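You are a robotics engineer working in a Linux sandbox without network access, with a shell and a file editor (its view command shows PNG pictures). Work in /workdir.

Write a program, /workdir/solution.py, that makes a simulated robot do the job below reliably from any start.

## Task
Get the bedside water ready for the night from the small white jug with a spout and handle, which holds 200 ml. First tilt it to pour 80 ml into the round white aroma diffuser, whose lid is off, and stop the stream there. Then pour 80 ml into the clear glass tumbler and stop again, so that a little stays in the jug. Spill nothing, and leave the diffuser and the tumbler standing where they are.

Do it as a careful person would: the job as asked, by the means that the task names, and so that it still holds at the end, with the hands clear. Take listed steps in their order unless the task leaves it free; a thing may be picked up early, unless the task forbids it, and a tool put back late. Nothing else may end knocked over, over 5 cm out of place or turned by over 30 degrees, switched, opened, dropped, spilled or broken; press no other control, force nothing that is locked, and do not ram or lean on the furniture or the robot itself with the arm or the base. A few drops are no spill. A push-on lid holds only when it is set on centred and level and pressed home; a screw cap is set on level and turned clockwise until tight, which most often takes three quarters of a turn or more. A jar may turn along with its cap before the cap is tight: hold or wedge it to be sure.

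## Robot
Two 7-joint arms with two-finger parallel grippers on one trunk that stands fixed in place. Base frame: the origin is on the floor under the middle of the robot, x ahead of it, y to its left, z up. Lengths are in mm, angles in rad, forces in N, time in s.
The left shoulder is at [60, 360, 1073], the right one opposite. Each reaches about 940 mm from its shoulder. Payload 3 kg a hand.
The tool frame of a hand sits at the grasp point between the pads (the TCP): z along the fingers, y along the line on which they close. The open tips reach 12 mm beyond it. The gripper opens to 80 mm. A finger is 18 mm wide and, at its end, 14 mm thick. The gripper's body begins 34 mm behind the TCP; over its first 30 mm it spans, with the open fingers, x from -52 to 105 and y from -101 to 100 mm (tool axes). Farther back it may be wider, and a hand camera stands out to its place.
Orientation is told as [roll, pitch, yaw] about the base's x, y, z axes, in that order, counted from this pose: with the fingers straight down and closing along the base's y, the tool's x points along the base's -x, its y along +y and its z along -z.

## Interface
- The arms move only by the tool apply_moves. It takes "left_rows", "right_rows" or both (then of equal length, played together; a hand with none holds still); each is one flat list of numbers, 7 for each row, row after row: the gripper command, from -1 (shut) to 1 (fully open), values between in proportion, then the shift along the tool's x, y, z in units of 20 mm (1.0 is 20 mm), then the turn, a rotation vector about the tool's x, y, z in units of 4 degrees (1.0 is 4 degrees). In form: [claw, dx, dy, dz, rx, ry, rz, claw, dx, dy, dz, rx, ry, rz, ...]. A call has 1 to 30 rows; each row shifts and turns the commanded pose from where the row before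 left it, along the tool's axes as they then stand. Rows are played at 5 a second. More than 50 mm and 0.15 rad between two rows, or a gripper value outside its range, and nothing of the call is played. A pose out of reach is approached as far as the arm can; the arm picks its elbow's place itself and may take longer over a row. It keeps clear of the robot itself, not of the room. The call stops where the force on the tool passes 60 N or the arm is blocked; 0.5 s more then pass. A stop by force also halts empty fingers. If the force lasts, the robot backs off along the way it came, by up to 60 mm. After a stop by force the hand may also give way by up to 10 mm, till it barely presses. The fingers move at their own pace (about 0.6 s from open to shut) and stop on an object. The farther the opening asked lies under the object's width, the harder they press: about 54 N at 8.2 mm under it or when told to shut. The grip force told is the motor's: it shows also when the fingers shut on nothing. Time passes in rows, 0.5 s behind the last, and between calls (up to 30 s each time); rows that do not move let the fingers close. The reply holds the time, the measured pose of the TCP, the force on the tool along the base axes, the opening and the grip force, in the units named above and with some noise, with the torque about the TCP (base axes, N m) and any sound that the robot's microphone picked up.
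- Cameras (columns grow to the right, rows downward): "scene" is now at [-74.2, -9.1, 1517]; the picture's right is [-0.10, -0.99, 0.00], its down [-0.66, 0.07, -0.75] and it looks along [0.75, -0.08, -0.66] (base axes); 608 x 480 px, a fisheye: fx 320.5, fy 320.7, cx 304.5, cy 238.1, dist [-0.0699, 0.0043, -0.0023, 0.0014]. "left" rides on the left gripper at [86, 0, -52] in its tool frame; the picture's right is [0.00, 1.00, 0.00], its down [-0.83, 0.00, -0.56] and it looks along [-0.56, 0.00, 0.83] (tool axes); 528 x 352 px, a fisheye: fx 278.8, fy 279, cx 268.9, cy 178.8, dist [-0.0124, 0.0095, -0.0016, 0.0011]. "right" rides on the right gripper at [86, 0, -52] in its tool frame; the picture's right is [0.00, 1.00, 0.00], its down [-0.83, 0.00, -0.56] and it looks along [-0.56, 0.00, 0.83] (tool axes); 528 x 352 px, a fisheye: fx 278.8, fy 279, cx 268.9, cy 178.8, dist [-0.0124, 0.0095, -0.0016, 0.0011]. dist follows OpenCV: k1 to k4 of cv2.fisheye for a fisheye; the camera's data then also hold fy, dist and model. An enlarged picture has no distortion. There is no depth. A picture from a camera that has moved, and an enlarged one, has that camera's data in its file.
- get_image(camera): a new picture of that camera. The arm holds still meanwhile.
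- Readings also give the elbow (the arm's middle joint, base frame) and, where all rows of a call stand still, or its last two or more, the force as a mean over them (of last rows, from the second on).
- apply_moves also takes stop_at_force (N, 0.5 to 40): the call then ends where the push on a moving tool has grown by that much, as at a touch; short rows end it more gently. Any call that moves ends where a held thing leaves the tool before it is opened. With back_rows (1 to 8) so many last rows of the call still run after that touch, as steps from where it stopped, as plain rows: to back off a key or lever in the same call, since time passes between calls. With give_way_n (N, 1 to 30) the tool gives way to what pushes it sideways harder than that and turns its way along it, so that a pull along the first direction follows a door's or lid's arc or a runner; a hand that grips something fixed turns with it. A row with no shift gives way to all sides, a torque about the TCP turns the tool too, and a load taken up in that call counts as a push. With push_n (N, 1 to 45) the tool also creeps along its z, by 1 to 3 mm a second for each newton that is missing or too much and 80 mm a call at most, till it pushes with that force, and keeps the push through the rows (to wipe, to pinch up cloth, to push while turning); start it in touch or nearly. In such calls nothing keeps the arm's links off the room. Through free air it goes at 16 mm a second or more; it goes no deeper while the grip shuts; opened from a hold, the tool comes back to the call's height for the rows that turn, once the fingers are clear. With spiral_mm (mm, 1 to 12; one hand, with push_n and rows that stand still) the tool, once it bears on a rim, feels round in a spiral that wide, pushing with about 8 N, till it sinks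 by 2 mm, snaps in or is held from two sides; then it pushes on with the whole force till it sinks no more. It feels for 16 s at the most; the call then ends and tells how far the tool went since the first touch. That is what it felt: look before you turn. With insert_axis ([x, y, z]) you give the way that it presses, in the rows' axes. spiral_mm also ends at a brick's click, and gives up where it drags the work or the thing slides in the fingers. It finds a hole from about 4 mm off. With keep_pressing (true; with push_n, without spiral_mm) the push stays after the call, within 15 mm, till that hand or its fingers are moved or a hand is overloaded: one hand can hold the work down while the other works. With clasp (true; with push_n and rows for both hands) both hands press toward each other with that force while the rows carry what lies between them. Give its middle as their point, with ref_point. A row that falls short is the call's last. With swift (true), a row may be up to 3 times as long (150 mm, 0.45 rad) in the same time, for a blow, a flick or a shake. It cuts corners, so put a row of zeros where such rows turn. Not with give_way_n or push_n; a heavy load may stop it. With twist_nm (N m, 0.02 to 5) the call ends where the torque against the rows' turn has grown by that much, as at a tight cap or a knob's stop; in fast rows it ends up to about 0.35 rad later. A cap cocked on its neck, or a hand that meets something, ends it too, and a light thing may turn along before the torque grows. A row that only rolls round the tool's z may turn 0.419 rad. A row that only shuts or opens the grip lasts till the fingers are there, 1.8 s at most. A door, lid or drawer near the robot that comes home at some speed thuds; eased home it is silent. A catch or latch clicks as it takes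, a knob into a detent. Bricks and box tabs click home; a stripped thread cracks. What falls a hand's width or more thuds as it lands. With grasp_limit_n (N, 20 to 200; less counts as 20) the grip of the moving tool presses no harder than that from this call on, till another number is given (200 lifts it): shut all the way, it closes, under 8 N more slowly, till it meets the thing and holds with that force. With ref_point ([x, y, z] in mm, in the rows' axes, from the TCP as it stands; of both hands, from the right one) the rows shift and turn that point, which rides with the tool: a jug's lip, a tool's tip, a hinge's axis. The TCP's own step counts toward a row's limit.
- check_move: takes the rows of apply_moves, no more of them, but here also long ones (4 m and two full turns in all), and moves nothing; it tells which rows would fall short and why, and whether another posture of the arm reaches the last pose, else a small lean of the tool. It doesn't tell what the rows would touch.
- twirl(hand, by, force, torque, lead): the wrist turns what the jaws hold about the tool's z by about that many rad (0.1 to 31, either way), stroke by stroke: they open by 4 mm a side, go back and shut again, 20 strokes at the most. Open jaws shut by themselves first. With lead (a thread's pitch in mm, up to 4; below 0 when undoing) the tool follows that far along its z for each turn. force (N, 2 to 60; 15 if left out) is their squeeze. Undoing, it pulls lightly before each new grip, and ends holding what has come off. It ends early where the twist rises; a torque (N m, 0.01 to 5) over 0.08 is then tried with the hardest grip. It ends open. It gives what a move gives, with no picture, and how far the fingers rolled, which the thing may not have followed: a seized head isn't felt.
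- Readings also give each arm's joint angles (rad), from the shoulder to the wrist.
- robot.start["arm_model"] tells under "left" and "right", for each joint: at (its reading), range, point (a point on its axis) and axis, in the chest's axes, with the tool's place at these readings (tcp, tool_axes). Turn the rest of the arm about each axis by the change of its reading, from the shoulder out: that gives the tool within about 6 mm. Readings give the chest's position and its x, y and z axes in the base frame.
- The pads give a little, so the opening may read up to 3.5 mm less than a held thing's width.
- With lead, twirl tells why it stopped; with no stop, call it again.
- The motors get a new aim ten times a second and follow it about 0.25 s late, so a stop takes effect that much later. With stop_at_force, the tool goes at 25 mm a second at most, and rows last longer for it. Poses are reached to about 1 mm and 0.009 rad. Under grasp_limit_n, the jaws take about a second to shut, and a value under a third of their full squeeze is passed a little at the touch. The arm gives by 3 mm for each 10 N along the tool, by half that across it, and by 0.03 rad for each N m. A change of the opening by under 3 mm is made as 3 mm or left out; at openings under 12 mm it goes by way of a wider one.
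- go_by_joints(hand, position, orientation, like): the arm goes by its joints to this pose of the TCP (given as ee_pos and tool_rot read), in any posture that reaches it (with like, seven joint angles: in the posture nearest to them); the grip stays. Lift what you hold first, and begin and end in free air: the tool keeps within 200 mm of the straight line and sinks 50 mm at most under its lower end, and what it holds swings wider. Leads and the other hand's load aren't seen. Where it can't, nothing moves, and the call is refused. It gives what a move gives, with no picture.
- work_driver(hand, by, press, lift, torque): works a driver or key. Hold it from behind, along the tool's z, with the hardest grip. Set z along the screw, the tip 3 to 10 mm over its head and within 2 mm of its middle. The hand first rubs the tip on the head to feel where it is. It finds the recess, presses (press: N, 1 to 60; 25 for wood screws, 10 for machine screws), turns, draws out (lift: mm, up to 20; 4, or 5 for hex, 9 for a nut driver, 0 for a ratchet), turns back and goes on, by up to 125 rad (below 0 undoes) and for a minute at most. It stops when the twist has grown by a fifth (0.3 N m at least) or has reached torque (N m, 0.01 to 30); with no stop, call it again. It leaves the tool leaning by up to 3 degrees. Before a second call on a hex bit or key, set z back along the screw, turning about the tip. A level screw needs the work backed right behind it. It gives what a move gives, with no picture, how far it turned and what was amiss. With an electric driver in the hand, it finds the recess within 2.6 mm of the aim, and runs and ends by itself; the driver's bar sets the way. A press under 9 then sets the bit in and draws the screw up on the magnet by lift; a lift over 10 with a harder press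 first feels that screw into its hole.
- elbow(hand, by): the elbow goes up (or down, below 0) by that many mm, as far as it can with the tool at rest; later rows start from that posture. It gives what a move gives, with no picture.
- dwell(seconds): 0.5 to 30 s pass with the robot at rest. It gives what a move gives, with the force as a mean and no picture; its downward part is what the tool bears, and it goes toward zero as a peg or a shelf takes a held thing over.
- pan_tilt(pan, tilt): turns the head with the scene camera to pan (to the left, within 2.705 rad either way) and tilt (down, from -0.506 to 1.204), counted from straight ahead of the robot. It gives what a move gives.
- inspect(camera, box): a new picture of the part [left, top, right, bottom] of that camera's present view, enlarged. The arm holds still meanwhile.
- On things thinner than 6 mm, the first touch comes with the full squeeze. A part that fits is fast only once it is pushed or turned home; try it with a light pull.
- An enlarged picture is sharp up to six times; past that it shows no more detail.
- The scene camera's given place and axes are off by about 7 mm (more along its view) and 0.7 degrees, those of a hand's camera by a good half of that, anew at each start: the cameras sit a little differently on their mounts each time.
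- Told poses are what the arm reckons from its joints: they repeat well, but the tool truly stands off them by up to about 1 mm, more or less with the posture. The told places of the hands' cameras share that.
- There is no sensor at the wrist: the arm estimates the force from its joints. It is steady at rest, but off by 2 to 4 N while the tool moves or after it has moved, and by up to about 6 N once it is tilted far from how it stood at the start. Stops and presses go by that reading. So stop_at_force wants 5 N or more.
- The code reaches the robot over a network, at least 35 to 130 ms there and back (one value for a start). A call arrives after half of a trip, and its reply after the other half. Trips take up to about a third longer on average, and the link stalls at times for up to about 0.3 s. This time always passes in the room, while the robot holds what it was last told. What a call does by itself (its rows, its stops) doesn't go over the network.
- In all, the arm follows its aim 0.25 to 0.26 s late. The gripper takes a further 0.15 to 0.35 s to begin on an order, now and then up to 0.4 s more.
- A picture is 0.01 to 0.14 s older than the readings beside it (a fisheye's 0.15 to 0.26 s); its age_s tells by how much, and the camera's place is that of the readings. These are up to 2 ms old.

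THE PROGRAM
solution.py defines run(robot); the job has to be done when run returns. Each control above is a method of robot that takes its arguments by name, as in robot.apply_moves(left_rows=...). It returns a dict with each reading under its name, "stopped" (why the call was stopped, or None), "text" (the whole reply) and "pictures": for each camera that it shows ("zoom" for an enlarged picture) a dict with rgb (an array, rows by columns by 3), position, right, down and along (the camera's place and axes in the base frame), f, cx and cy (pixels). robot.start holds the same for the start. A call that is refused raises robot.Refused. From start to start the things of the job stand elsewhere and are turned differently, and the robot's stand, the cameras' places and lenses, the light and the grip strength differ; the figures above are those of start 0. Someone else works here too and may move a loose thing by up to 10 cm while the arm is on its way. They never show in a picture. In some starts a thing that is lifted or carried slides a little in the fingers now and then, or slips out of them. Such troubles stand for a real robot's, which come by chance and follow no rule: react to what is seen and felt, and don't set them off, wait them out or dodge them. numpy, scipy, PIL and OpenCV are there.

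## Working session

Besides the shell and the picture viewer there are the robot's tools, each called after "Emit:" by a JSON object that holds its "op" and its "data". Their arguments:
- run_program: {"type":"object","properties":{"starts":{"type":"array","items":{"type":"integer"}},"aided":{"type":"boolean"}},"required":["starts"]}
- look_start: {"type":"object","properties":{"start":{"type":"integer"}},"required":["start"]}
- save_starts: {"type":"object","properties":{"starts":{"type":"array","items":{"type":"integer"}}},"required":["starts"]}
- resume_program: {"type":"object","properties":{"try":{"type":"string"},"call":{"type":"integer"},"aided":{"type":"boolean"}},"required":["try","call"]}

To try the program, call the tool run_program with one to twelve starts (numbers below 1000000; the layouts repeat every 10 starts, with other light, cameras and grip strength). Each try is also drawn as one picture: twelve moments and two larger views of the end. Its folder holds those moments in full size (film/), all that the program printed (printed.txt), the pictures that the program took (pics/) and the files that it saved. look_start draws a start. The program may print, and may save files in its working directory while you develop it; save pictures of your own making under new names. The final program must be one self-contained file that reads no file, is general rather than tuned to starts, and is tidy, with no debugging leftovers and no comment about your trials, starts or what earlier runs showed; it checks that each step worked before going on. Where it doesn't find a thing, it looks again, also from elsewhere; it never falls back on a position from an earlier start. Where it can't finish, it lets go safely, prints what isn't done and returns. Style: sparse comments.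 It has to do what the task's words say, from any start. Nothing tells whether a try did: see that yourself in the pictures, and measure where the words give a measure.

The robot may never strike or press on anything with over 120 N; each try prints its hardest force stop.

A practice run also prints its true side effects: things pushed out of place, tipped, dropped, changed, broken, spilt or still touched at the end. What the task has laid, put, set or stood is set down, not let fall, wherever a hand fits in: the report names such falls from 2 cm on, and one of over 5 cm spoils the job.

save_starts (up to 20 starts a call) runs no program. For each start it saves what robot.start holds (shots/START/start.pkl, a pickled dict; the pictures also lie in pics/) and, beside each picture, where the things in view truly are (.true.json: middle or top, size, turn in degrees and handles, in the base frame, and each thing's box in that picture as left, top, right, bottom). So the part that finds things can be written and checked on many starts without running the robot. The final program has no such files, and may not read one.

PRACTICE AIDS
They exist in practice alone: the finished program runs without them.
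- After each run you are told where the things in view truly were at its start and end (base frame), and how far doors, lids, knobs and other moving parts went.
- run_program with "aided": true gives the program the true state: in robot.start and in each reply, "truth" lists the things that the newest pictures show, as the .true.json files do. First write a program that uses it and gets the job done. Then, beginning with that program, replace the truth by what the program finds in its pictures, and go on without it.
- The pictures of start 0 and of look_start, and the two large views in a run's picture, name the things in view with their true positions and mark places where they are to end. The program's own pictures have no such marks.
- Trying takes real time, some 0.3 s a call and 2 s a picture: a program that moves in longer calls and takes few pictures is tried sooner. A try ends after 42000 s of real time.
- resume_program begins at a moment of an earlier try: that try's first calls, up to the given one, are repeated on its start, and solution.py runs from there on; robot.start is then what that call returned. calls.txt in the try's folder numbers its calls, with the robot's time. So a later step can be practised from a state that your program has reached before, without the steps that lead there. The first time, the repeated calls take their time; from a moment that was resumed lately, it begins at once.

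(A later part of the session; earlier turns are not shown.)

```bash
cd /workdir && cat src/a_vis.py
```

```text
"""Pours 80 ml from the jug into the aroma diffuser, then 80 ml into the tumbler.

The things are found by laying their outlines on the pictures. The right hand moves the jug by its neck to
the table's front, takes it by the handle, pours by the scale under the diffuser and by the jug's tilt, and
puts the jug back. Lengths are in mm, amounts in ml.
"""
from contextlib import suppress
from functools import partial
from itertools import product

import cv2
import numpy as np
from scipy.interpolate import CubicSpline
from scipy.spatial.transform import Rotation

X, Y, Z = np.eye(3)
ZERO = np.zeros(3)
rad = np.radians


def norm(v):
    return np.linalg.norm(v, axis=-1)


def unit(v):
    return v / (norm(v)[..., None] + 1e-12)


def dot(a, b):
    return np.sum(a * b, axis=-1)


def heading(angle):
    return np.stack([np.cos(angle), np.sin(angle), np.zeros_like(angle)], -1)


def wrap(angle):
    return (angle + np.pi) % (2 * np.pi) - np.pi


def turn(vector):
    return Rotation.from_rotvec(vector).as_matrix()


def turn_of(matrix):
    return Rotation.from_matrix(matrix).as_rotvec()


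def spread(span, step):
    return np.arange(-round(span / step), round(span / step) + 1) * step


def grid(span, step, a=X, b=Y):
    t = spread(span, step)
    return (t[:, None, None] * a + t[:, None] * b).reshape(-1, 3)


class Pose:
    def __init__(self, p, R=np.eye(3)):
        self.p, self.R = np.array(p, float), np.array(R, float)

    def __call__(self, points):
        return self.p + np.asarray(points, float) @ self.R.T

    def __mul__(self, other):
        return Pose(self(other.p), self.R @ other.R)

    def __add__(self, shift):
        return Pose(self.p + shift, self.R)

    def inverse(self):
        return Pose(-self.p @ self.R, self.R.T)

    def near(self, other, distance, angle):
        return norm(self.p - other.p) < distance and norm(turn_of(self.R.T @ other.R)) < angle

    @property
    def yaw(self):
        return np.arctan2(-self.R[0, 1], self.R[1, 1])

    @property
    def tilt(self):
        return np.arctan2(self.R[2, 0], self.R[2, 2])


def placed(p, yaw=0.0, tilt=0.0):
    return Pose(p, turn(Z * yaw) @ turn(-Y * tilt))


# ---------------------------------------------------------------- pictures

PALE, DARK, ANY, LINE = 1, -1, 0, 2     # kinds of edge: pale inside, dark inside, any step, dark line


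class View:
    def __init__(self, picture, offset=ZERO):
        self.pos = np.array(picture['position'], float) + offset
        u, _, vt = np.linalg.svd([picture['right'], picture['down'], picture['along']])
        self.axes = u @ vt
        self.f = np.array([picture['f'], picture.get('fy', picture['f'])], float)
        self.centre = np.array([picture['cx'], picture['cy']], float)
        self.dist = picture['dist'] if picture.get('model') == 'fisheye' else None
        self.raw = np.array(picture['rgb'], np.float32)
        self.raw /= np.percentile(self.raw[::6, ::6], 95)
        self.size = np.array(self.raw.shape[1::-1])
        self.blurred = {}

    def project(self, points):
        q = (points - self.pos) @ self.axes.T
        if self.dist is None:
            return q[..., :2] / np.maximum(q[..., 2:], 1.0) * self.f + self.centre
        r = np.hypot(q[..., 0], q[..., 1]) + 1e-9
        t = np.arctan2(r, q[..., 2])
        scale = t * np.polyval([*self.dist[::-1], 1.0], t * t) / r
        return q[..., :2] * scale[..., None] * self.f + self.centre

    def shows(self, points, margin=4):
        uv = self.project(points)
        return np.all((uv > margin) & (uv < self.size - margin), -1)

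    def pixel(self, point):
        """Width of a pixel at that point."""
        return float(norm(point - self.pos) / self.f[0])

    def colour(self, points, blur=0.7):
        blur = round(blur, 1)
        if blur not in self.blurred:
            self.blurred[blur] = cv2.GaussianBlur(self.raw, (0, 0), blur)
        uv = self.project(points).astype(np.float32).reshape(1, -1, 2)
        parts = [cv2.remap(self.blurred[blur], uv[:, i:i + 30000], None, cv2.INTER_LINEAR,
                           borderMode=cv2.BORDER_REPLICATE) for i in range(0, uv.shape[1], 30000)]
        return np.hstack(parts).reshape(points.shape)

    def contrast(self, points, normals, kinds, width):
        """How strongly the picture shows an edge of the given kind at each point."""
        pixel = self.pixel(points.reshape(-1, 3).mean(0))
        width = max(width, pixel)
        side = normals * np.where(kinds == LINE, 1.5 + 1.5 * width, width)[:, None]
        blur = 0.7 * width / pixel
        inner, outer = self.colour(points - side, blur), self.colour(points + side, blur)
        step = inner - outer
        found = np.where(kinds * step[..., 2] >= 0, norm(step), 0)
        if np.any(kinds == LINE):
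            dip = (inner + outer - 2 * self.colour(points, blur)).mean(-1) - 0.7 * np.abs(step.mean(-1))
            found = np.where(kinds == LINE, np.maximum(dip, 0), found)
        return found


# ---------------------------------------------------------------- shapes
# A shape maps an eye in the thing's frame to a list of edges: points, outward normals, kind, which are seen.
# Origins lie on the table, the jug's x points to its handle, and profiles are (radius, height).

JUG_WALL = np.array([(25.5, 0), (31.9, 15), (37.45, 36), (35.75, 52), (31.9, 68), (29.8, 82), (31.3, 98)])
HANDLE = np.array([(35.8, 86.2), (46.5, 88.7), (57.2, 86.5), (66.2, 80.2), (71.1, 71.2), (71.7, 63.1),
                   (68.8, 54.8), (61.8, 43.8), (52.4, 34.5), (40, 28)])
GLOBE = np.array([(55.9, 44), (62.9, 70), (60.5, 96), (45.6, 120)])
GLASS = np.array([(34.5, 0), (39.5, 90)])


def spline(profile):
    return CubicSpline(profile[:, 1], profile[:, 0])


def ring(radius, height, kind, eye):
    out = heading(np.linspace(0, 2 * np.pi, 90, endpoint=False))
    points = radius * out + height * Z
    return points, unit(np.cross(np.cross(Z, out), eye - points)), kind, np.ones(90, bool)


def flanks(profile, kind, eye, n=160):
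    z = np.linspace(profile[0, 1] + 2, profile[-1, 1] - 2, n)
    wall = spline(profile)
    r, slope = wall(z), wall(z, 1)
    cosine = (r + slope * (eye[2] - z)) / np.hypot(eye[0], eye[1])
    apart = np.arccos(np.clip(cosine, -1, 1))
    out = heading(np.arctan2(eye[1], eye[0]) + np.r_[apart, -apart])
    z, r, slope = (np.tile(a, 2)[:, None] for a in (z, r, slope))
    return r * out + z * Z, unit(out - slope * Z), kind, np.tile(np.abs(cosine) < 1, 2)


def meets_jug(points, direction):
    q = points[:, None] + unit(direction)[:, None] * np.arange(0, 130, 4.0)[:, None]
    wall = np.interp(q[..., 2], JUG_WALL[:, 1], JUG_WALL[:, 0], left=0, right=0)
    return np.any(np.hypot(q[..., 0], q[..., 1]) < wall - 0.5, 1)


def screen(balls, radius):
    """Tells for which points the line of sight passes through one of the balls."""
    return lambda points, eye: np.any(norm(np.cross(unit(points - eye)[:, None], balls - eye)) < radius, 1)


def jug_rim(angle):
    radius = 29.7 + 7.4 * np.exp(-(angle / 0.34) ** 2)
    return 99.7 * Z - radius[:, None] * heading(angle)


def jug_shape(eye, kind=PALE):
    points, out, _, seen = flanks(JUG_WALL, kind, eye)
    seen &= ~meets_jug(points, eye - points) & ((points[:, 2] < 80) | (points[:, 0] > -22))
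    edges = [(points, out, kind, seen)]

    angle = np.linspace(-np.pi, np.pi, 90, endpoint=False)
    rim = jug_rim(angle)
    sight = unit(rim - eye)
    out = unit(np.cross(sight, jug_rim(angle + 0.01) - jug_rim(angle - 0.01)))
    near_side = dot(sight[:, :2], rim[:, :2]) < 0
    edges.append((rim + 1.7 * out, out, kind, ~meets_jug(rim + 4 * out, sight)))
    edges.append((rim - 1.7 * out, out, DARK, meets_jug(rim - 3 * out + 8 * sight, sight) & near_side))

    curve = CubicSpline(np.arange(len(HANDLE)), np.insert(HANDLE, 1, 0, 1))
    s = np.linspace(0.4, len(HANDLE) - 1.2, 60)
    line, along = curve(s), unit(curve(s, 1))
    strap = np.array([4.45, 6.6, 4.45])
    for side in (1, -1):
        out = side * unit(np.cross(along, eye - line))
        points = line + strap * unit(strap * out)
        free = ~meets_jug(points + out, eye - points) & ~meets_jug(points + out, points - eye)
        edges.append((points, out, kind, free))
    handle = screen(line, 6.2)
    return [(p, n, k, seen & ~handle(p + 3 * n, eye)) for p, n, k, seen in edges]


def held_jug_shape(eye):
    return jug_shape(eye, ANY)


def diffuser_shape(eye):
    return [flanks(GLOBE, PALE, eye), ring(38.8, 122, DARK, eye)]


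def tumbler_rim(eye):
    return [ring(39.1, 91.6, LINE, eye)]


def tumbler_shape(eye):
    return [flanks(GLASS, ANY, eye, 18), *tumbler_rim(eye)]


def waterline(level):
    def shape(eye):
        points, normals, kind, _ = ring(spline(GLASS)(level) - 2.5, level, ANY, eye)
        return [(points, normals, kind, unit(points[:, :2]) @ unit(eye[:2]) < -0.5)]
    return shape


def display_shape(eye):
    t = np.linspace(-0.85, 0.85, 12)[:, None]
    sides = [(out + t * np.cross(Z, out)) * [19, 12.75, 0] for out in (X, Y, -X, -Y)]
    return [(p, unit(np.cross(p[1] - p[0], eye - p)), DARK, np.ones(12, bool)) for p in sides]


def pads_shape(gap):
    sides = np.array([((9.45, 9.5, -6.75), (9.45, 9.5, 9.15)), ((9.45, 9.5, 9.15), (9.45, 0, 9.15)),
                      ((-6.6, 0, -6.75), (-6.6, 7.85, -6.75)), ((-6.6, 7.85, -6.75), (9.45, 7.85, -6.75))])

    def shape(eye):
        edges = []
        for sign in (1, -1):
            for a, b in (sides + Y * gap / 2) * [1, sign, 1]:
                points = a + np.linspace(0.2, 0.8, 8)[:, None] * (b - a)
                edges.append((points, sign * unit(np.cross(b - a, eye - points)), DARK, np.ones(8, bool)))
        return edges
    return shape


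def behind_fingers(tool, gap):
    balls = [(0, side * (gap / 2 + y), z) for side in (1, -1) for y, z in ((8, 3), (8, -4), (18, -18), (30, -28))]
    return screen(tool(balls), 13)


def behind_load(tool, jug):
    hand = tool([(0, y, -68) for y in range(-75, 76, 30)])
    return screen(np.vstack([hand, jug([(0, 0, 25), (0, 0, 50), (0, 0, 80), (40, 0, 60)])]), 42)


# ---------------------------------------------------------------- finding things

def outline(view, shape, pose, hidden):
    edges = shape(pose.inverse()(view.pos))
    points = pose(np.vstack([e[0] for e in edges]))
    normals = np.vstack([e[1] for e in edges]) @ pose.R.T
    kinds = np.concatenate([np.full(len(e[0]), e[2]) for e in edges])
    length = np.cumsum(norm(np.cross(np.diff(points, axis=0, prepend=0), unit(points - view.pos))))
    spaced = np.diff(length // (0.5 + 2.5 * view.pixel(pose.p)), prepend=-1) > 0
    seen = np.concatenate([e[3] for e in edges]) & spaced & view.shows(points)
    if hidden is not None:
        seen &= ~hidden(points, view.pos)
    return points[seen], normals[seen], kinds[seen]


def scan(view, shape, pose, shifts, width, hidden=None):
    """How well the outline agrees with the picture after each shift."""
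    points, normals, kinds = outline(view, shape, pose, hidden)
    if len(points) < 12:
        return np.zeros(len(shifts))
    found = view.contrast(points + shifts[:, None], normals, kinds, width)
    return np.mean(found / (found + 0.15), -1)


def search(view, shape, poses, span, step, hidden=None):
    """The poses, each shifted over the table to where it agrees most; the best comes first."""
    shifts = grid(span, step)
    score = np.array([scan(view, shape, pose, shifts, 0.8 * step, hidden) for pose in poses])
    return [poses[i] + shifts[np.argmax(score[i])] for i in np.argsort(-score.max(1))]


def peaks(score, places, count, apart):
    score, found = score.astype(float), []
    for _ in range(count):
        found.append(places[np.argmax(score)])
        score[norm(places - found[-1]) < apart] = -np.inf
    return found


def nearest_edges(view, points, normals, kinds, reach):
    """Offset along each normal to the best edge within reach, and that edge's strength."""
    step = max(view.pixel(points.mean(0)) / 2, reach / 12)
    t = spread(reach + 1.5 * step, step)
    found = view.contrast(points + t[:, None, None] * normals, normals, kinds, max(step, 0.4)).T
    peak = (found[:, 1:-1] >= found[:, :-2]) & (found[:, 1:-1] > found[:, 2:])
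    best = np.argmax(peak * found[:, 1:-1] / (1 + (t[1:-1] / reach) ** 2), 1)
    rows = np.arange(len(points))
    a, b, c = (found[rows, best + k] for k in range(3))
    between = np.clip((a - c) / (2 * (a - 2 * b + c) - 1e-9), -0.5, 0.5)
    return t[best + 1] + step * between, b * peak[rows, best]


def fit(view, shape, pose, freedom, reaches, hidden=None, pivot=ZERO):
    """Moves the pose till its outline lies on the picture's edges; freedom is along and about x, y, z.
    Returns the pose and the share of the outline that found an edge."""
    start, change, freedom = pose, np.zeros(6), np.asarray(freedom, float)
    pixel = view.pixel(pose.p)
    tolerance = 0.3 + 0.5 * pixel
    for reach in reaches:
        points, normals, kinds = outline(view, shape, pose, hidden)
        if len(points) < 12:
            return start, 0.0
        offset, strength = nearest_edges(view, points, normals, kinds, reach + pixel)
        J = np.hstack([normals, np.cross(points - pose(pivot), normals)]) * freedom
        target = offset + J @ change
        for slack in (1, 0.6, 0.4, 0.25, 0.25):
            miss = (target - J @ change) / max(reach * slack, tolerance)
            weight = strength / (strength + 0.08) / (1 + miss ** 2) ** 2 / (3 * tolerance) ** 2
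            change = np.linalg.solve((J.T * weight) @ J + np.eye(6), (J.T * weight) @ target)
        shift, spin = np.split(change * freedom, 2)
        pose = Pose(start(pivot) + shift, turn(spin) @ start.R) * Pose(-pivot)
    return pose, float(np.mean((np.abs(target - J @ change) < 1.5 * tolerance) & (strength > 0.03)))


def best_fit(fits, least):
    pose, share = max(fits, key=lambda found: found[1])
    return pose if share >= least else None


def locate(view, shape, guesses, span, swing=0.0, rise=0.0, hidden=None, least=0.62):
    """Pose of a standing thing near one of the guesses, turned by up to swing, higher or lower by up to
    rise; None if the picture doesn't show it."""
    shifts, fits = grid(span, 4.5), []
    for guess in guesses:
        score = np.max([scan(view, shape, placed(guess.p, guess.yaw + a), shifts, 3.6, hidden)
                        for a in spread(swing, rad(36))], 0)
        for shift in peaks(score, shifts, 1 + (span + 80) // 100, 20):
            poses = [placed(guess.p + shift + h * Z, guess.yaw + a)
                     for a in spread(swing, rad(7.5)) for h in spread(rise, 8)]
            fits += [fit(view, shape, pose, [6, 6, rise, 0, 0, min(swing, 0.2)], (5, 3, 2, 1), hidden)
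                     for pose in search(view, shape, poses, 10, 2, hidden)[:5]]
    return best_fit(fits, least)


def at_height(pose, view, height):
    """The pose moved along the line of sight till it stands at that height."""
    sight = pose(70 * Z) - view.pos
    return pose + sight * (height - pose.p[2]) / sight[2]


def locate_far(view, shape, guess, span, swing=0.0, **options):
    """Like locate, from too far to tell the distance: the thing is taken to stand as high as the guess."""
    pose = locate(view, shape, [guess], span, swing, 16, **options)
    return pose and at_height(pose, view, guess.p[2])


def find_top(view, height):
    """The wooden table top: the pose of its middle and its side's length, or None."""
    places = np.array([500, 0, height]) + grid(700, 4)
    tint = np.log(view.colour(places) / np.percentile(view.raw[::6, ::6], 85, (0, 1)) + 0.02)
    (red, yellow), light = -np.diff(tint).T, tint[:, 1]
    wood = (0.05 < red) & (red < 0.7) & (yellow > 0.15) & (light > -1.3) & view.shows(places)
    for _ in range(2):
        mask = cv2.morphologyEx(wood.reshape(351, 351).astype(np.uint8), cv2.MORPH_OPEN, np.ones((3, 3)))
        labels = cv2.connectedComponents(cv2.dilate(mask, np.ones((13, 13))))[1].ravel() * mask.ravel()
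        areas = np.bincount(labels, minlength=2)[1:]
        if areas.max() < 2000:
            return None
        top = labels == np.argmax(areas) + 1
        wood = top & (yellow > 0.65 * np.median(yellow[top])) & (light > np.median(light[top]) - 0.6)
    middle, sides, angle = cv2.minAreaRect(places[top, :2].astype(np.float32))
    return placed([*middle, height], rad(angle)), np.mean(sides)


def camera_offset(shots):
    """Where the hand's camera truly sits against its told place, from how it sees the finger pads."""
    sight = unit(np.array([86.0, 0, -52]))
    shifts = (grid(13, 1.3, Y, np.cross(Y, sight)) + spread(14, 2)[:, None, None] * sight).reshape(-1, 3)
    shots = [(View(picture), pads_shape(gap), tool) for picture, tool, gap in shots]
    rough = shifts[np.argmax(sum(scan(view, pads, tool, shifts @ tool.R.T, 1.0) for view, pads, tool in shots))]
    found = [fit(view, pads, tool * Pose(rough), [9, 9, 9, 0, 0, 0], (1.2, 0.8, 0.5))[0].inverse()(tool.p)
             for view, pads, tool in shots]
    return np.mean(found, 0)


def find_display(view, diffuser):
    places = diffuser.p + 22 * Z + grid(160, 2)
    white = np.median(view.colour(diffuser(50 * heading(spread(np.pi, 0.1)) + 112 * Z)), 0)
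    tint = np.log(view.colour(places) / white + 0.05)
    green = np.clip(tint[:, 1] - tint[:, ::2].max(1), -0.03, 0.08) * (tint[:, 1] > -1.0)
    green = cv2.GaussianBlur(green.reshape(161, 161), (0, 0), 5).ravel()
    poses = [placed(p, a) for p in peaks(green, places, 4, 30) for a in spread(np.pi / 2, rad(7.5))]
    return fit(view, display_shape, search(view, display_shape, poses, 9, 1.5)[0], [3, 3, 0, 0, 0, 0.1], (2, 1))[0]


# The display's digits 0 to 9, each as 13 rows of 9 ink levels.
DIGITS = (
    '002332100036776510258778840388425972497203883497102883596102783597102883497103883388414872269767851036787520002343200',
    '001221000024665100257897200366797200232597200110497200000497200000497200000497100111597310245799642367888774134444442',
    '112332100146777520378778951477436972233115972110136962001368731013687410137863100369742111599865552588887873244444432',
    '112332110246777521478879951476437972243226972112457841112689731102468852222115984575214984599757973268888741123454310',
    '110012210100256620001479840013689830025778830147647830267327830586237941798668974677779985233348952100026730000013420',
    '122222210267766641389766641488422210488533200499777630478668972134224894121002795454214884488657862258888630013444210',
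    '001222100024676520158878851378534541487322210598666520599768861598425983597202884488313883269757862036888730012444310',
    '222222221477777762377778983123237962000037730000168510001487300002695100003883000015972000016961000016851000013420000',
    '012332100146667530378657961488314982388314872168756851158878840377546862587202884597202894488546873147777741012444210',
    '012332100146776410378778840597325972596103883597214883389757983147767983023335883244214872378667841147887520012343100',
)
GLYPHS = [cv2.resize(np.array(list(d), np.float32).reshape(13, 9), (27, 39), interpolation=cv2.INTER_CUBIC)
          for d in DIGITS]


def read_display(view, display):
    """The grams that the scale shows, or None."""
    x, y = np.meshgrid(np.arange(-20, 7.5, 0.264), np.arange(9.5, -6, -0.264))
    best, grams = 0.86, None
    for way in (1, -1):
        ink = -view.colour(display(way * (x[..., None] * X + y[..., None] * Y)), 0.5).mean(-1)
        match = np.array([cv2.matchTemplate(ink, glyph, cv2.TM_CCOEFF_NORMED) for glyph in GLYPHS])
        room = match.shape[2] - 54
        match = np.array([match[:, :, k:k + room].reshape(10, -1) for k in (0, 27, 54)])
        match = match[:, :, np.argmax(match.max(1).sum(0))]
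        if match.max(1).min() > best:
            best, grams = match.max(1).min(), int(match.argmax(1) @ [100, 10, 1])
    return grams


def tumbler_content(view, guess):
    """The water in the tumbler by its line on the far wall, or None."""
    tumbler = locate(view, tumbler_shape, [guess], 0, rise=16, least=0.5)
    if tumbler is None:
        return None
    tumbler, share = fit(view, tumbler_rim, tumbler, [30, 30, 30, 0, 0, 0], (1, 0.7, 0.7))
    levels = np.arange(20, 55, 0.25)
    score = [scan(view, waterline(level), tumbler, ZERO[None], 0.6)[0] for level in levels]
    return 3.6 * (levels[np.argmax(score)] - 14.9) if share > 0.7 and max(score) > 0.4 else None
```

```bash
cd /workdir && sed -n 1,330p src/b_job.py
```

```text
# ---------------------------------------------------------------- arms

DOWN = np.diag([-1.0, 1.0, -1.0])
OPEN, AJAR, SHUT = 1.0, -0.5, -1.0


class Trouble(Exception):
    pass


def ease(start, end, rows):
    """A value for each row, with a soft start and end."""
    s = np.arange(1, rows + 1) / rows
    return start + (end - start) * s * s * (3 - 2 * s)


class Arm:
    def __init__(self, robot, side):
        self.robot, self.side, self.claw = robot, side, OPEN
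        self.read(robot.start)

    def read(self, reply):
        turned = Rotation.from_euler('xyz', reply[self.side + '_tool_rot']).as_matrix()
        self.tool = Pose(reply[self.side + '_ee_pos'], turned @ DOWN)
        self.gap = reply[self.side + '_finger_gap']

    def play(self, rows, **options):
        """Returns why the arm was stopped, or None."""
        rows = np.insert(np.vstack([rows, np.zeros(6)]), 0, self.claw, 1)
        for i in range(0, len(rows), 30):
            reply = self.robot.apply_moves(**{self.side + '_rows': rows[i:i + 30].ravel().tolist()}, **options)
            self.read(reply)
            if reply['stopped']:
                return reply['stopped']
        return None

    def move(self, *poses, step=35, **options):
        rows = []
        for last, pose in zip((self.tool, *poses), poses):
            shift, spin = (pose.p - last.p) @ last.R, turn_of(last.R.T @ pose.R)
            n = int(max(norm(shift) / step, norm(spin) / 0.145)) + 1
            rows += [np.r_[shift @ turn(spin * i / n) / 20, spin / rad(4)] / n for i in range(n)]
        return self.play(rows, **options)

    def go(self, *poses, **options):
        for way in (poses, poses[-1:]):
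            stopped = self.move(*way, **options)
            if stopped:
                raise Trouble(f'the {self.side} hand was stopped: {stopped}')
            if self.tool.near(poses[-1], 6, 0.05):
                return
        raise Trouble(f'the {self.side} hand did not arrive')

    def grip(self, claw):
        self.claw = claw
        self.play(np.zeros((2, 6)))

    def wait(self, seconds):
        self.read(self.robot.dwell(seconds=seconds))


# ---------------------------------------------------------------- pouring

FILL, DOSE = 200.0, 80.0
TAIL = 1.0      # still runs out while the jug tips back
LIP = np.array([-37.0, 0, 100])

# How far the lip stays short of a mouth's middle: a full stream leaps ahead, a thin one curls back.
FULL_STREAM, THIN_STREAM = 14.0, 2.0

# From the side, one finger through the handle, where the jug's weight wedges it against the fingers.
HANDLE_GRASP = Pose([65, 3.5, 46.5], turn(Y * rad(36)) @ np.column_stack([Z, -X, -Y]))

# The water that the jug keeps at each tilt.
TILTS = rad([20, 37, 53.6, 56.5, 59.1, 62.2, 65, 68, 71.1, 74.3, 77.3, 80.7, 83.3, 86.5, 89.5])
KEPT = np.array([240, 200, 151, 138, 125, 110, 94, 80, 66, 52, 41.3, 32.5, 26, 19, 13])

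HAND_BODY = np.array([(x, y, z) for x in (-32, 0, 32) for y in range(-100, 101, 10) for z in (-34, -55, -80)]
                     + [(-55, y, z) for y in (-20, 20) for z in (-34, -70)])
OPEN_HAND = np.vstack([HAND_BODY, [(x, y, 12) for x in (-9, 9) for y in (-52, 52)],
                       [(105, y, z) for y in (-25, 25) for z in (-34, -75)],
                       50 * heading(spread(np.pi, 0.5)) - 140 * Z])


def kept_at(tilt):
    return np.interp(tilt, TILTS, KEPT)


def tilt_for(water):
    return np.interp(water, KEPT[::-1], TILTS[::-1])


def pouring(vessel, profile, yaw, tilt, short, hold, clear=11.0):
    """The jug's lowest pose with its lip over the vessel's mouth that keeps jug and hand clear of it."""
    jug = placed(short * heading(yaw), yaw, tilt) * Pose(-LIP)
    z = np.linspace(0, 100, 26)
    front = np.column_stack([-spline(JUG_WALL)(z) - np.clip(z - 82, 0, None) / 3, 0 * z, z])
    points = jug(np.vstack([front, spread(27, 6)[:, None] * X, hold.inverse()(HAND_BODY)]))
    z = np.linspace(profile[0, 1], profile[-1, 1], 30)
    radii = np.r_[spline(profile)(z), np.linspace(profile[-1, 0], 0, 15)]
    heights = np.r_[z, np.full(15, z[-1] + 2)]
    apart = np.abs(norm(points[:, None, :2]) - radii)
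    rise = heights - points[:, 2:] + np.sqrt(np.clip(clear ** 2 - apart ** 2, 0, None))
    return jug + (vessel.p + rise[apart < clear].max() * Z)


# ---------------------------------------------------------------- the job

SHAPES = {'jug': jug_shape, 'diffuser': diffuser_shape, 'tumbler': tumbler_shape}

# Profile, bearing of the jug's handle against the table, and tilt for each row of the pour.
VESSELS = {'diffuser': (GLOBE, rad(148), rad(3.8)), 'tumbler': (GLASS, rad(180), rad(1.15))}

PARKED = {'left': Pose([430, 190, 1090], DOWN), 'right': Pose([580, -340, 910], DOWN)}
ELBOW_UP = [0.04, 0.17, 0.0, 2.32, 0.0, 0.65, 0.04]
HEAD_AIMS = [(-0.1, 0.95), (0.25, 0.85), (-0.45, 0.85)]
ALOFT = (70, -150, 400)     # in the table's frame, as are the lookouts
LOOKOUTS = [[(75, -105, 260), (33, 55, 230)], [(33, 95, 280), (50, -50, 230)]]
BEDSIDE_HEIGHT = 500    # where the search begins; the hand's camera then measures it
FREE_DEPTH = 185        # the hand stays this near the front edge, clear of the fan


class Job:
    def __init__(self, robot):
        self.robot = robot
        self.arm, self.other = Arm(robot, 'right'), Arm(robot, 'left')
        self.table = None       # middle of the top's front edge, x inward
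        self.at = {}
        self.wide = self.display = self.tare = None
        self.mount = ZERO
        self.head_error = {}
        self.home = None
        self.hold = None        # the jug in the tool's frame, while it is held by the handle
        self.leave = None       # how to get the hand off the jug
        self.water = FILL
        self.poured = dict.fromkeys(VESSELS, 0.0)
        self.to_fill = list(VESSELS)
        self.put_back = False

    # Looking

    def picture(self, camera):
        return self.robot.get_image(camera=camera)['pictures'][camera]

    def shot(self):
        return self.picture('right'), self.arm.tool, self.arm.gap

    def hand_view(self, shot=None):
        picture, tool, gap = shot or self.shot()
        return View(picture, tool.R @ self.mount), behind_fingers(tool, gap)

    def head_view(self, point, half, error=ZERO):
        middle = np.clip(self.wide.project(point), half, self.wide.size - half).astype(int)
        reply = self.robot.inspect(camera='scene', box=np.r_[middle - half, middle + half].tolist())
        return View(reply['pictures']['zoom'], error)

    def survey(self):
        """Finds the table with the head's camera, and returns the things that it shows on it."""
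        seen = None
        for pan, tilt in HEAD_AIMS:
            self.robot.pan_tilt(pan=pan, tilt=tilt)
            self.arm.wait(0.5)
            self.wide = View(self.picture('scene'))
            top = find_top(self.wide, BEDSIDE_HEIGHT)
            if top is None:
                continue
            view = self.head_view(top[0].p + 30 * Z, 110)
            middle, side = find_top(view, BEDSIDE_HEIGHT) or top
            yaws = middle.yaw + np.arange(4) * np.pi / 2
            from_shoulder = middle.p - self.robot.start['arm_model']['right']['point'][0]
            self.table = placed(middle.p, yaws[np.argmax(heading(yaws) @ from_shoulder)]) * Pose(-side / 2 * X)
            seen = {name: locate_far(view, shape, middle, 270, np.pi * (name == 'jug'))
                    for name, shape in SHAPES.items()}
            if all(seen.values()):
                break
        if seen is None:
            raise Trouble('the table was not found')
        return seen

    def find(self, name, guess, shots):
        """Looks for a thing near the guess, then all over the table; returns its pose and the view."""
        tries = [(shot, [self.table * Pose([x, y, 0]) for x in (70, 200) for y in (-140, 0, 140)], 75, np.pi, 3)
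                 for shot in shots]
        if guess:
            nearest = sorted(shots, key=lambda shot: norm(shot[1].p - guess.p))
            tries = [(shot, [guess], 25, 0.15, 16) for shot in nearest] + tries
        for shot, guesses, span, swing, rise in tries:
            view, hidden = self.hand_view(shot)
            pose = locate(view, SHAPES[name], guesses, span, swing * (name == 'jug'), rise, hidden)
            if pose and view.shows(pose(70 * Z)):
                return pose, view
        return None

    def measure(self, seen):
        """Takes the things' places and the table's height from the hand's camera."""
        found = dict.fromkeys(SHAPES)
        self.arm.go(self.overhead(self.table(ALOFT)))
        for places in LOOKOUTS:
            shots = []
            for place in places:
                self.arm.go(self.overhead(self.table(place)))
                shots.append(self.shot())
            self.mount = camera_offset(shots)
            found = {name: found[name] or self.find(name, seen[name], shots) for name in found}
            if all(found.values()):
                break
        else:
            raise Trouble('not found: ' + ', '.join(name for name in found if not found[name]))
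        height = np.median([pose.p[2] for pose, _ in found.values()])
        self.at = {name: at_height(pose, view, height) for name, (pose, view) in found.items()}
        self.correct_head(seen, height)

    def correct_head(self, seen, height):
        """Takes the error of the head's camera from the things that both cameras show."""
        errors = {name: self.at[name].p - pose.p for name, pose in seen.items() if pose}
        unmoved = [error for error in errors.values() if norm(error) < 55]
        common = np.median(unmoved, 0) if unmoved else (height - BEDSIDE_HEIGHT) * Z
        self.table += common
        for name in VESSELS:
            own = errors.get(name, common)
            self.head_error[name] = own if norm(own - common) < 15 else common

    def check_jug(self):
        """Measures the standing jug again from where the hand is now."""
        for _ in range(2):
            view, hidden = self.hand_view()
            jug = locate(view, held_jug_shape, [self.at['jug']], 9, 0.15, 3, hidden)
            if jug:
                self.at['jug'] = jug
                return jug
        raise Trouble('the jug is not where it was')

    def jug_fits(self, guesses):
        view, hidden = self.hand_view()
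        return [fit(view, held_jug_shape, guess, [3, 3, 3, 0.1, 0.1, 0.1], reaches, hidden, HANDLE_GRASP.p)
                for guess in guesses for reaches in ((2, 1.5, 1, 0.7), (8, 5, 3, 1.5, 0.7))]

    def jug_on_finger(self):
        guesses = [self.arm.tool * Pose([0, 3, z]) * HANDLE_GRASP.inverse() for z in (0, 8, 16, 24)]
        jug = best_fit(self.jug_fits(guesses), 0.55)
        return jug and jug.inverse()(self.arm.tool.p)[1] < 19

    def track(self):
        """Measures how the jug sits in the fingers, and returns its pose."""
        last, seat = self.arm.tool * self.hold, HANDLE_GRASP.p
        for span in (3, 18):
            fits = self.jug_fits(last * placed(seat, 0, slide) * Pose(-seat) for slide in rad(spread(span, 3)))
            # Seen edge-on, the rim's two sides fit almost alike: the smaller change of tilt then wins.
            jug, share = max(fits, key=lambda found: found[1] - abs(found[0].tilt - last.tilt))
            if share > 0.6:
                self.hold = self.arm.tool.inverse() * jug
                return jug
        raise Trouble('the jug is not seen in the fingers')

    # Moving the jug by its neck

    def overhead(self, point, bearing=np.pi, lean=0.0):
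        """Fingers down; the camera's side points along the bearing, counted from the table's x."""
        return placed(point, self.table.yaw + bearing + np.pi, lean) * Pose(ZERO, DOWN)

    def swing(self, point, bearing):
        """The pose halfway to an overhead pose, the way round that the wrist can turn."""
        now = (self.arm.tool.yaw - self.table.yaw - np.pi) % (2 * np.pi)
        return self.overhead((self.arm.tool.p + point) / 2, (now + bearing) / 2)

    def clearance(self, tool):
        """How far the open hand stays from the vessels and from the fan's part of the table."""
        points = tool(OPEN_HAND)
        x, _, z = self.table.inverse()(points).T
        gaps = [FREE_DEPTH + 0.4 * np.clip(200 - z, 0, None) - x]
        for name, (profile, _, _) in VESSELS.items():
            beside = norm((points - self.at[name].p)[:, :2]) - np.interp(z, profile[:, 1], profile[:, 0])
            gaps.append(np.maximum(beside, z - profile[-1, 1] - 2))
        return np.min(gaps, 1)

    def neck_grasp(self, jug, goal):
        """The hand's bearings for taking and for leaving the jug, its lean and its height."""
        handle, wanted = (wrap(pose.yaw - self.table.yaw - np.pi / 2) + np.pi / 2 for pose in (jug, goal))
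        bearings, options = rad(np.arange(125, 321, 3)), []
        for take, lean, height in product(bearings, rad([0, 7, 14]), (86, 95)):
            skew = abs(wrap(2 * (take - handle))) / 2
            if skew < rad(38):
                leave = take if lean else np.clip(take + wanted - handle, bearings[0], bearings[-1])
                gaps = np.array([self.clearance(self.overhead(pose(height * Z), bearing, lean))
                                 for pose, bearing in ((jug, take), (goal, leave))])
                tight = np.clip(6 - gaps, 0, None).sum(0) @ [1, 4, 4]
                cost = tight + abs(take + wanted - handle - leave) + skew / 2 + lean + height / 50
                options.append((cost, take, leave, lean, height))
        return min(options)[1:]

    def shift_jug(self, goal):
        """Stands the jug at the goal; a turn too long for one grasp is begun at the handover place."""
        for _ in range(5):
            jug = self.at['jug']
            if jug.near(goal, 8, 0.12):
                return
            for stop in (goal, placed(self.handover().p, goal.yaw)):
                take, leave, lean, height = self.neck_grasp(jug, stop)
                if abs(wrap(jug.yaw + leave - take - goal.yaw)) < 0.08:
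                    break
            jug, grasp = self.take_neck(take, lean, height)
            way = [(jug, take), *((self.handover(), a) for a in np.linspace(take, leave, 4)), (stop, leave)]
            self.arm.go(*(self.overhead([*pose.p[:2], grasp.p[2] + 7], a, lean) for pose, a in way), step=8)
            self.at['jug'] = placed([*stop.p[:2], jug.p[2]], jug.yaw + leave - take)
            self.let_go()
            self.check_jug()
        raise Trouble('the jug did not get to its place')

    def take_neck(self, bearing, lean, height):
        """Returns the poses of the jug and of the hand."""
        above = self.overhead(self.at['jug'](height * Z), bearing, lean) * Pose(-40 * Z)
        high = above + self.table.R @ [-30, 0, 50]
        self.arm.go(self.swing(high.p, bearing), high, above)
        self.leave = self.rise
        jug = self.check_jug()
        self.home = self.home or jug
        grasp = self.overhead(jug(height * Z), bearing, lean)
        self.arm.go(grasp * Pose(-35 * Z), grasp, step=10, stop_at_force=15)
        self.leave = partial(self.leave_neck, grasp)
        self.arm.grip(SHUT)
        if not 52 < self.arm.gap < 70:
            raise Trouble("the fingers missed the jug's neck")
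        return jug, grasp

    def leave_neck(self, grasp):
        self.arm.move(self.arm.tool + (grasp.p - self.arm.tool.p) * Z, step=3, stop_at_force=10)
        self.arm.grip(OPEN)
        self.leave = self.rise
```

```bash
cd /workdir && sed -n 331,700p src/b_job.py
```

```text
        self.rise()

    def rise(self):
        above = self.arm.tool * Pose(-40 * Z)
        self.arm.go(above, above + self.table.R @ [-30, 0, 65])

    # Holding the jug by its handle

    def handover(self):
        """A free place at the front edge, where the hand can get at the handle from the side."""
        places = self.table([(41, y, 0) for y in range(-150, 151, 5)])
        room = np.minimum(norm(places - self.at['tumbler'].p) - 130, norm(places - self.at['diffuser'].p) - 197)
        return placed(places[np.argmax(np.minimum(room, 0))], self.table.yaw + rad(135))

    def take_handle(self):
        jug = self.at['jug']
        self.home = self.home or jug
        high = jug.p + self.table.R @ [-30, 0, 230]
        beside = jug * HANDLE_GRASP * Pose(-70 * Z)
        self.arm.claw = AJAR
        self.arm.go(self.swing(high, rad(135)), self.overhead(high, rad(135)))
        self.arm.go(beside + 150 * Z)
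        self.arm.go(beside + 20 * Z, step=25)
        grasp = self.check_jug() * HANDLE_GRASP
        self.leave = self.leave_handle
        self.arm.go(grasp * Pose(-50 * Z), grasp, step=8, stop_at_force=15)
        jug = self.check_jug()
        if not self.arm.tool.near(jug * HANDLE_GRASP, 6, 0.15):
            raise Trouble('the handle is not between the fingers')
        self.arm.grip(SHUT)
        if not 5 < self.arm.gap < 13:
            raise Trouble('the fingers missed the handle')
        self.hold = self.arm.tool.inverse() * jug
        jug = self.track()
        self.at['jug'] = placed(jug.p, jug.yaw)
        self.carry(self.at['jug'] + 105 * Z, 8)

    def carry(self, goal, rows, bow=ZERO):
        start = self.arm.tool * self.hold
        shift, spin = goal(LIP) - start(LIP), turn_of(goal.R @ start.R.T)
        to_tool = Pose(-LIP) * self.hold.inverse()
        self.arm.go(*(Pose(start(LIP) + s * shift + 4 * s * (1 - s) * bow, turn(s * spin) @ start.R) * to_tool
                      for s in ease(0, 1, rows)), step=49)

    def bring_back(self):
        above = self.at['jug'] + 90 * Z
        if not above.near(self.arm.tool * self.hold, 5, 0.05):
            self.carry(above, 10)

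    def unhook(self):
        """Draws the finger out of the handle, after rocking it, as the light jug may cling to it."""
        self.arm.grip(AJAR)
        seat = self.arm.tool
        for rock in (0.14, 0.21, 0.28):
            rocking = [(seat + -2 * Z) * placed(ZERO, angle) for angle in (rock, -rock)]
            self.arm.go(*rocking, seat, seat * Pose(-24 * Z), step=8)
            if not self.jug_on_finger():
                return
            self.arm.go(seat, step=8)
        raise Trouble('the jug does not come off the finger')

    def leave_handle(self):
        if self.hold:
            stand = self.at['jug']
            self.bring_back()
            self.carry(stand + 8 * Z, 7)
            with suppress(Trouble):
                self.track()
            self.arm.move((stand + -0.5 * Z) * self.hold.inverse(), step=3, stop_at_force=15)
            self.hold = None
        self.unhook()
        beside = self.at['jug'] * HANDLE_GRASP * Pose(-70 * Z)
        beside = self.arm.tool * Pose(self.arm.tool.inverse()(beside.p) * Z)
        self.arm.go(beside, step=14)
        self.leave = None
        high = self.at['jug'].p + self.table.R @ [-30, 0, 230]
        self.arm.go(beside + 150 * Z, self.overhead(high, rad(135)))
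        self.arm.claw = OPEN

    # Pouring

    def pour_pose(self, name, tilt, short):
        profile, bearing, _ = VESSELS[name]
        return pouring(self.at[name], profile, self.table.yaw + bearing, tilt, short, self.hold)

    def tilts_to(self, tilt, pace):
        start = (self.arm.tool * self.hold).tilt
        return ease(start, tilt, max(2, round(abs(tilt - start) / pace)))

    def tip(self, name, way):
        self.arm.go(*(self.pour_pose(name, tilt, short) * self.hold.inverse() for tilt, short in way), step=49)

    def pour(self, name, portion):
        tilt = tilt_for(self.water - portion)
        short = FULL_STREAM if portion > 35 else THIN_STREAM
        self.tip(name, [(t, short) for t in self.tilts_to(tilt, VESSELS[name][2])]
                 + [(tilt, s) for s in ease(short, THIN_STREAM, 4)])
        self.book(name, min(self.water, kept_at(self.track().tilt)))

    def stop_stream(self, name):
        left = min(self.water, kept_at((self.arm.tool * self.hold).tilt) - TAIL)
        self.tip(name, [(t, THIN_STREAM) for t in self.tilts_to(rad(25), rad(5.2))])
        self.arm.wait(0.5)
        self.book(name, left)

    def vessel_view(self, name):
        return self.head_view(self.at[name].p + self.table.R @ [-35, 10, 90], 50, self.head_error[name])

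    def approach(self, name):
        """Brings the spout over the vessel, and makes sure that the vessel is still there."""
        self.track()
        ready = self.pour_pose(name, tilt_for(self.water) - rad(18), FULL_STREAM)
        distance = norm(ready(LIP) - (self.arm.tool * self.hold)(LIP))
        bow = self.table.R @ [-45, 0, 10] if name == 'tumbler' else ZERO
        self.carry(ready, 5 + round(distance / 48), bow)
        hidden = behind_load(self.arm.tool, self.track())
        for _ in range(2):
            view = self.vessel_view(name)
            pose = locate_far(view, SHAPES[name], self.at[name], 0, hidden=hidden, least=0.58)
            if pose and pose.near(self.at[name], 8, np.pi):
                return view
        raise Trouble(f'the {name} is not where it was')

    def weigh(self, expected):
        """The water in the diffuser by the scale, or None if it shows nothing believable."""
        for _ in range(3 if self.tare else 0):
            grams = read_display(self.vessel_view('diffuser'), self.display)
            if grams and abs(grams - self.tare - expected) < 60:
                return grams - self.tare
        return None

    def book(self, name, left):
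        """Notes that the jug's water went down to what is left, and what the vessel got."""
        expected = self.poured[name] + self.water - left
        weighed = self.weigh(expected) if name == 'diffuser' else None
        self.poured[name] = expected if weighed is None else weighed
        self.water = left

    def fill(self, name):
        view = self.approach(name)
        if name == 'diffuser':
            self.display = find_display(view, self.at[name])
            self.tare = self.tare or read_display(view, self.display)
        try:
            for _ in range(6):
                missing = DOSE - TAIL - self.poured[name]
                if missing < 6.5 or self.water < KEPT[-1] + 2:
                    break
                self.pour(name, missing if missing < 35 else 0.72 * missing)
        finally:
            self.stop_stream(name)

    def check_level(self):
        """Looks at the water in the tumbler, and tops it up if it is plainly too little."""
        self.track()
        self.bring_back()
        amount = tumbler_content(self.vessel_view('tumbler'), self.at['tumbler'])
        if amount is None:
            print('The level in the tumbler could not be seen')
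            return
        print(f'The level in the tumbler shows about {amount:.0f} ml')
        if abs(amount - self.poured['tumbler']) > 18:
            self.poured['tumbler'] = amount
        if amount < DOSE - 18:
            self.fill('tumbler')

    # The whole

    def let_go(self):
        if self.leave:
            self.leave()
            self.leave = None

    def park(self):
        self.let_go()
        for arm in (self.other, self.arm):
            goal, tool = PARKED[arm.side], arm.tool
            if tool.near(goal, 10, 0.1):
                continue
            if self.table and tool.p[2] < self.table.p[2] + 380:
                way = [tool + max(0, self.table.p[2] + 260 - tool.p[2]) * Z, self.overhead(self.table(ALOFT))]
            else:
                way = [tool + max(0, goal.p[2] - tool.p[2]) / 2 * Z]
            arm.claw = OPEN
            arm.go(*way, goal, step=45)

    def return_jug(self):
        too_deep = max(0, self.table.inverse()(self.home.p)[0] + 60 - FREE_DEPTH)
        home = self.home + self.table.R @ [-too_deep, 0, 0]
        for name, (profile, _, _) in VESSELS.items():
            if np.any(norm(home([ZERO, 65 * X]) - self.at[name].p) < profile[:, 0].max() + np.array([45, 15])):
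                print(f"The {name} now stands in the jug's place")
                return
        self.shift_jug(home)
        self.put_back = True

    def work(self):
        self.park()
        with suppress(self.robot.Refused):
            self.arm.read(self.robot.go_by_joints(hand='right', position=PARKED['right'].p.tolist(),
                                                  orientation=[0, 0, 0], like=ELBOW_UP))
        self.measure(self.survey())
        if self.to_fill:
            self.shift_jug(self.handover())
            self.take_handle()
            while self.to_fill:
                self.fill(self.to_fill[0])
                self.to_fill.pop(0)
            self.check_level()
            self.let_go()
            self.check_jug()
        self.return_jug()

    def report(self):
        for name, amount in self.poured.items():
            verdict = 'Done' if name not in self.to_fill and abs(amount - DOSE) <= 8 else 'NOT DONE'
            print(f'{verdict}: {amount:.0f} of {DOSE:.0f} ml poured into the {name}')
        if not self.put_back:
            print('NOT DONE: the jug was not put back')


def attempt(robot, action, times):
    for _ in range(times):
        try:
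            action()
            return True
        except (Trouble, robot.Refused) as trouble:
            print('Interrupted:', trouble)
    return False


def run(robot):
    job = Job(robot)
    attempt(robot, job.work, 5)
    if not attempt(robot, job.park, 3):
        print('NOT DONE: the hand is not clear of the table')
    job.report()
```

```bash
cd /workdir && ls runs | tail -30 && ls runs/026_start47/pics | tail -40 && cat runs/026_start47/printed.txt | tail -60; cat dev/z_x2.py; cat dev/z_state.py; cat dev/mont.py
```

```text
016_start36
016_start37
016_start38
016_start39
017_start39
018_start39
019_start39
020_start31
020_start32
020_start33
020_start35
020_start36
020_start39
021_start30
021_start31
021_start34
021_start37
022_start40
022_start41
022_start42
022_start43
022_start44
022_start45
022_start46
022_start47
022_start48
022_start49
024_start47
025_start47
026_start47
041_right.json
041_right.png
044_right.json
044_right.png
047_right.json
047_right.png
049_right.json
049_right.png
051_right.json
051_right.png
053_right.json
053_right.png
055_right.json
055_right.png
057_right.json
057_right.png
059_right.json
059_right.png
062_right.json
062_right.png
064_right.json
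064_right.png
065_right.json
065_right.png
066_right.json
066_right.png
067_right.json
067_right.png
068_right.json
068_right.png
069_right.json
069_right.png
070_right.json
070_right.png
074_right.json
074_right.png
075_scene.json
075_scene.png
076_zoom.json
076_zoom.png
def run(robot):
    j=_state(robot); start=_look(j,'start')
    ready=j.pour_pose('diffuser',0,FULL_STREAM); d=unit(ready.p-start.p)@j.arm.tool.R
    def step(mm,n=1):
        r=robot.apply_moves(right_rows=[-1,*(d*mm/20/n),0,0,0]*n); j.arm.read(r); t=_truth(r).get('milk jug',{})
        print(r['clock'],r['right_ee_pos'],r['right_tool_rot'],r['right_finger_gap'],r['right_grip_force'],r['right_force'],r['right_ft_torque'],t.get('centre'),t.get('tilt'),t.get('yaw'),list(r['pictures']),r['stopped'],file=_F,flush=True)
        return r,t
    r,t0=step(22,3); print(r['text'],file=_F)
    for k in range(26):
        r,t=step(1.2); 
        if 'right' in r['pictures']: r['pictures']['right']['rgb']
        t=_truth(robot.get_image(camera='right')).get('milk jug',{}); print('    ',t.get('centre'),t.get('tilt'),t.get('yaw'),file=_F)
        if k==0: t0=t
        if abs(wrap(rad(t['yaw']-t0['yaw'])))>rad(1.5) or abs(t['tilt']-t0['tilt'])>1.5 or r['right_grip_force']<25:
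            print(r['text'],file=_F)
            for _ in range(6):
                t=_truth(robot.get_image(camera='right')).get('milk jug',{}); print('    ',t.get('centre'),t.get('tilt'),t.get('yaw'),file=_F)
            break
    for k in range(3): step(1.2)
    _look(j,'end')
    j.wide=View(j.picture('scene')); j.head_view(j.at['jug'].p+50*Z,50)


_F=open('trace.txt','w')
def _truth(r): return {t['name']:t for t in r.get('truth') or []}
_KNOWN={47:dict(d=(663,-160),t=(438,-8),yaw=45,z=492,mount=(4.91,.61,1.09)),46:dict(d=(662,-66),t=(419,58),yaw=44,z=503,mount=(1.58,-1.28,-3.1))}
def _state(robot):
    j=Job(robot); T=_truth(robot.get_image(camera='right'))
    K=min(_KNOWN.values(),key=lambda k:norm(np.array(k['t'])-T['tumbler']['centre'][:2]))
    j.mount=np.array(K['mount']); z=K['z']
    j.table=placed([*K['d'],z],rad(K['yaw']))*Pose([29-228,104,0])
    j.at={'diffuser':placed([*K['d'],z]),'tumbler':placed([*K['t'],z])}
    g=j.arm.tool*HANDLE_GRASP.inverse(); j.at['jug']=placed([*g.p[:2],z],g.yaw)
    j.arm.claw=SHUT if j.arm.gap<14 else AJAR
    j.hold=HANDLE_GRASP.inverse()
    return j
def _look(j,tag):
    r=j.robot.get_image(camera='right'); t=_truth(r).get('milk jug',{}); T=j.arm.tool
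    v,hid=j.hand_view((r['pictures']['right'],T,j.arm.gap)); HG=HANDLE_GRASP
    G=[T*j.hold]+[T*Pose([dx,0,0])*HG.inverse()*placed(HG.p,0,rad(sl))*Pose(-HG.p) for dx,sl in product((-4,0,4,8),(-5,0,5,10))]
    jug,q=max((fit(v,held_jug_shape,g,[3,3,3,.1,.1,.1],(8,5,3,1.5,1,.7),hid,HG.p) for g in G),key=lambda f:f[1])
    j.hold=T.inverse()*jug; g=j.hold.inverse()
    print(tag,'q',round(q,2),'tilt',round(np.degrees(jug.tilt),1),'seat',g.p.round(1),'rot',np.degrees(turn_of(g.R@HG.R.T)).round(1),'gap',j.arm.gap,'true',t.get('centre'),t.get('tilt'),t.get('yaw'),file=_F,flush=True)
    return jug
import cv2,glob,numpy as np,sys
def mont(files,out,cols=3,size=608,label=True):
    ims=[]
    for x in files:
        im=cv2.imread(x) if isinstance(x,str) else x
        s=size/max(im.shape[:2]); im=cv2.resize(im,None,fx=s,fy=s,interpolation=cv2.INTER_AREA if s<1 else cv2.INTER_CUBIC)
        if label and isinstance(x,str): cv2.putText(im,x.split('/')[-1][:-4],(3,14),0,0.5,(0,255,255),1)
        ims.append(im)
    h=max(i.shape[0] for i in ims); w=max(i.shape[1] for i in ims)
    rows=(len(ims)+cols-1)//cols
    M=np.zeros((rows*h,cols*w,3),np.uint8)
    for k,i in enumerate(ims): M[k//cols*h:k//cols*h+i.shape[0],k%cols*w:k%cols*w+i.shape[1]]=i
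    cv2.imwrite(out,M)
if __name__=='__main__':
    mont(sys.argv[4:],sys.argv[1],int(sys.argv[2]),int(sys.argv[3]))
```

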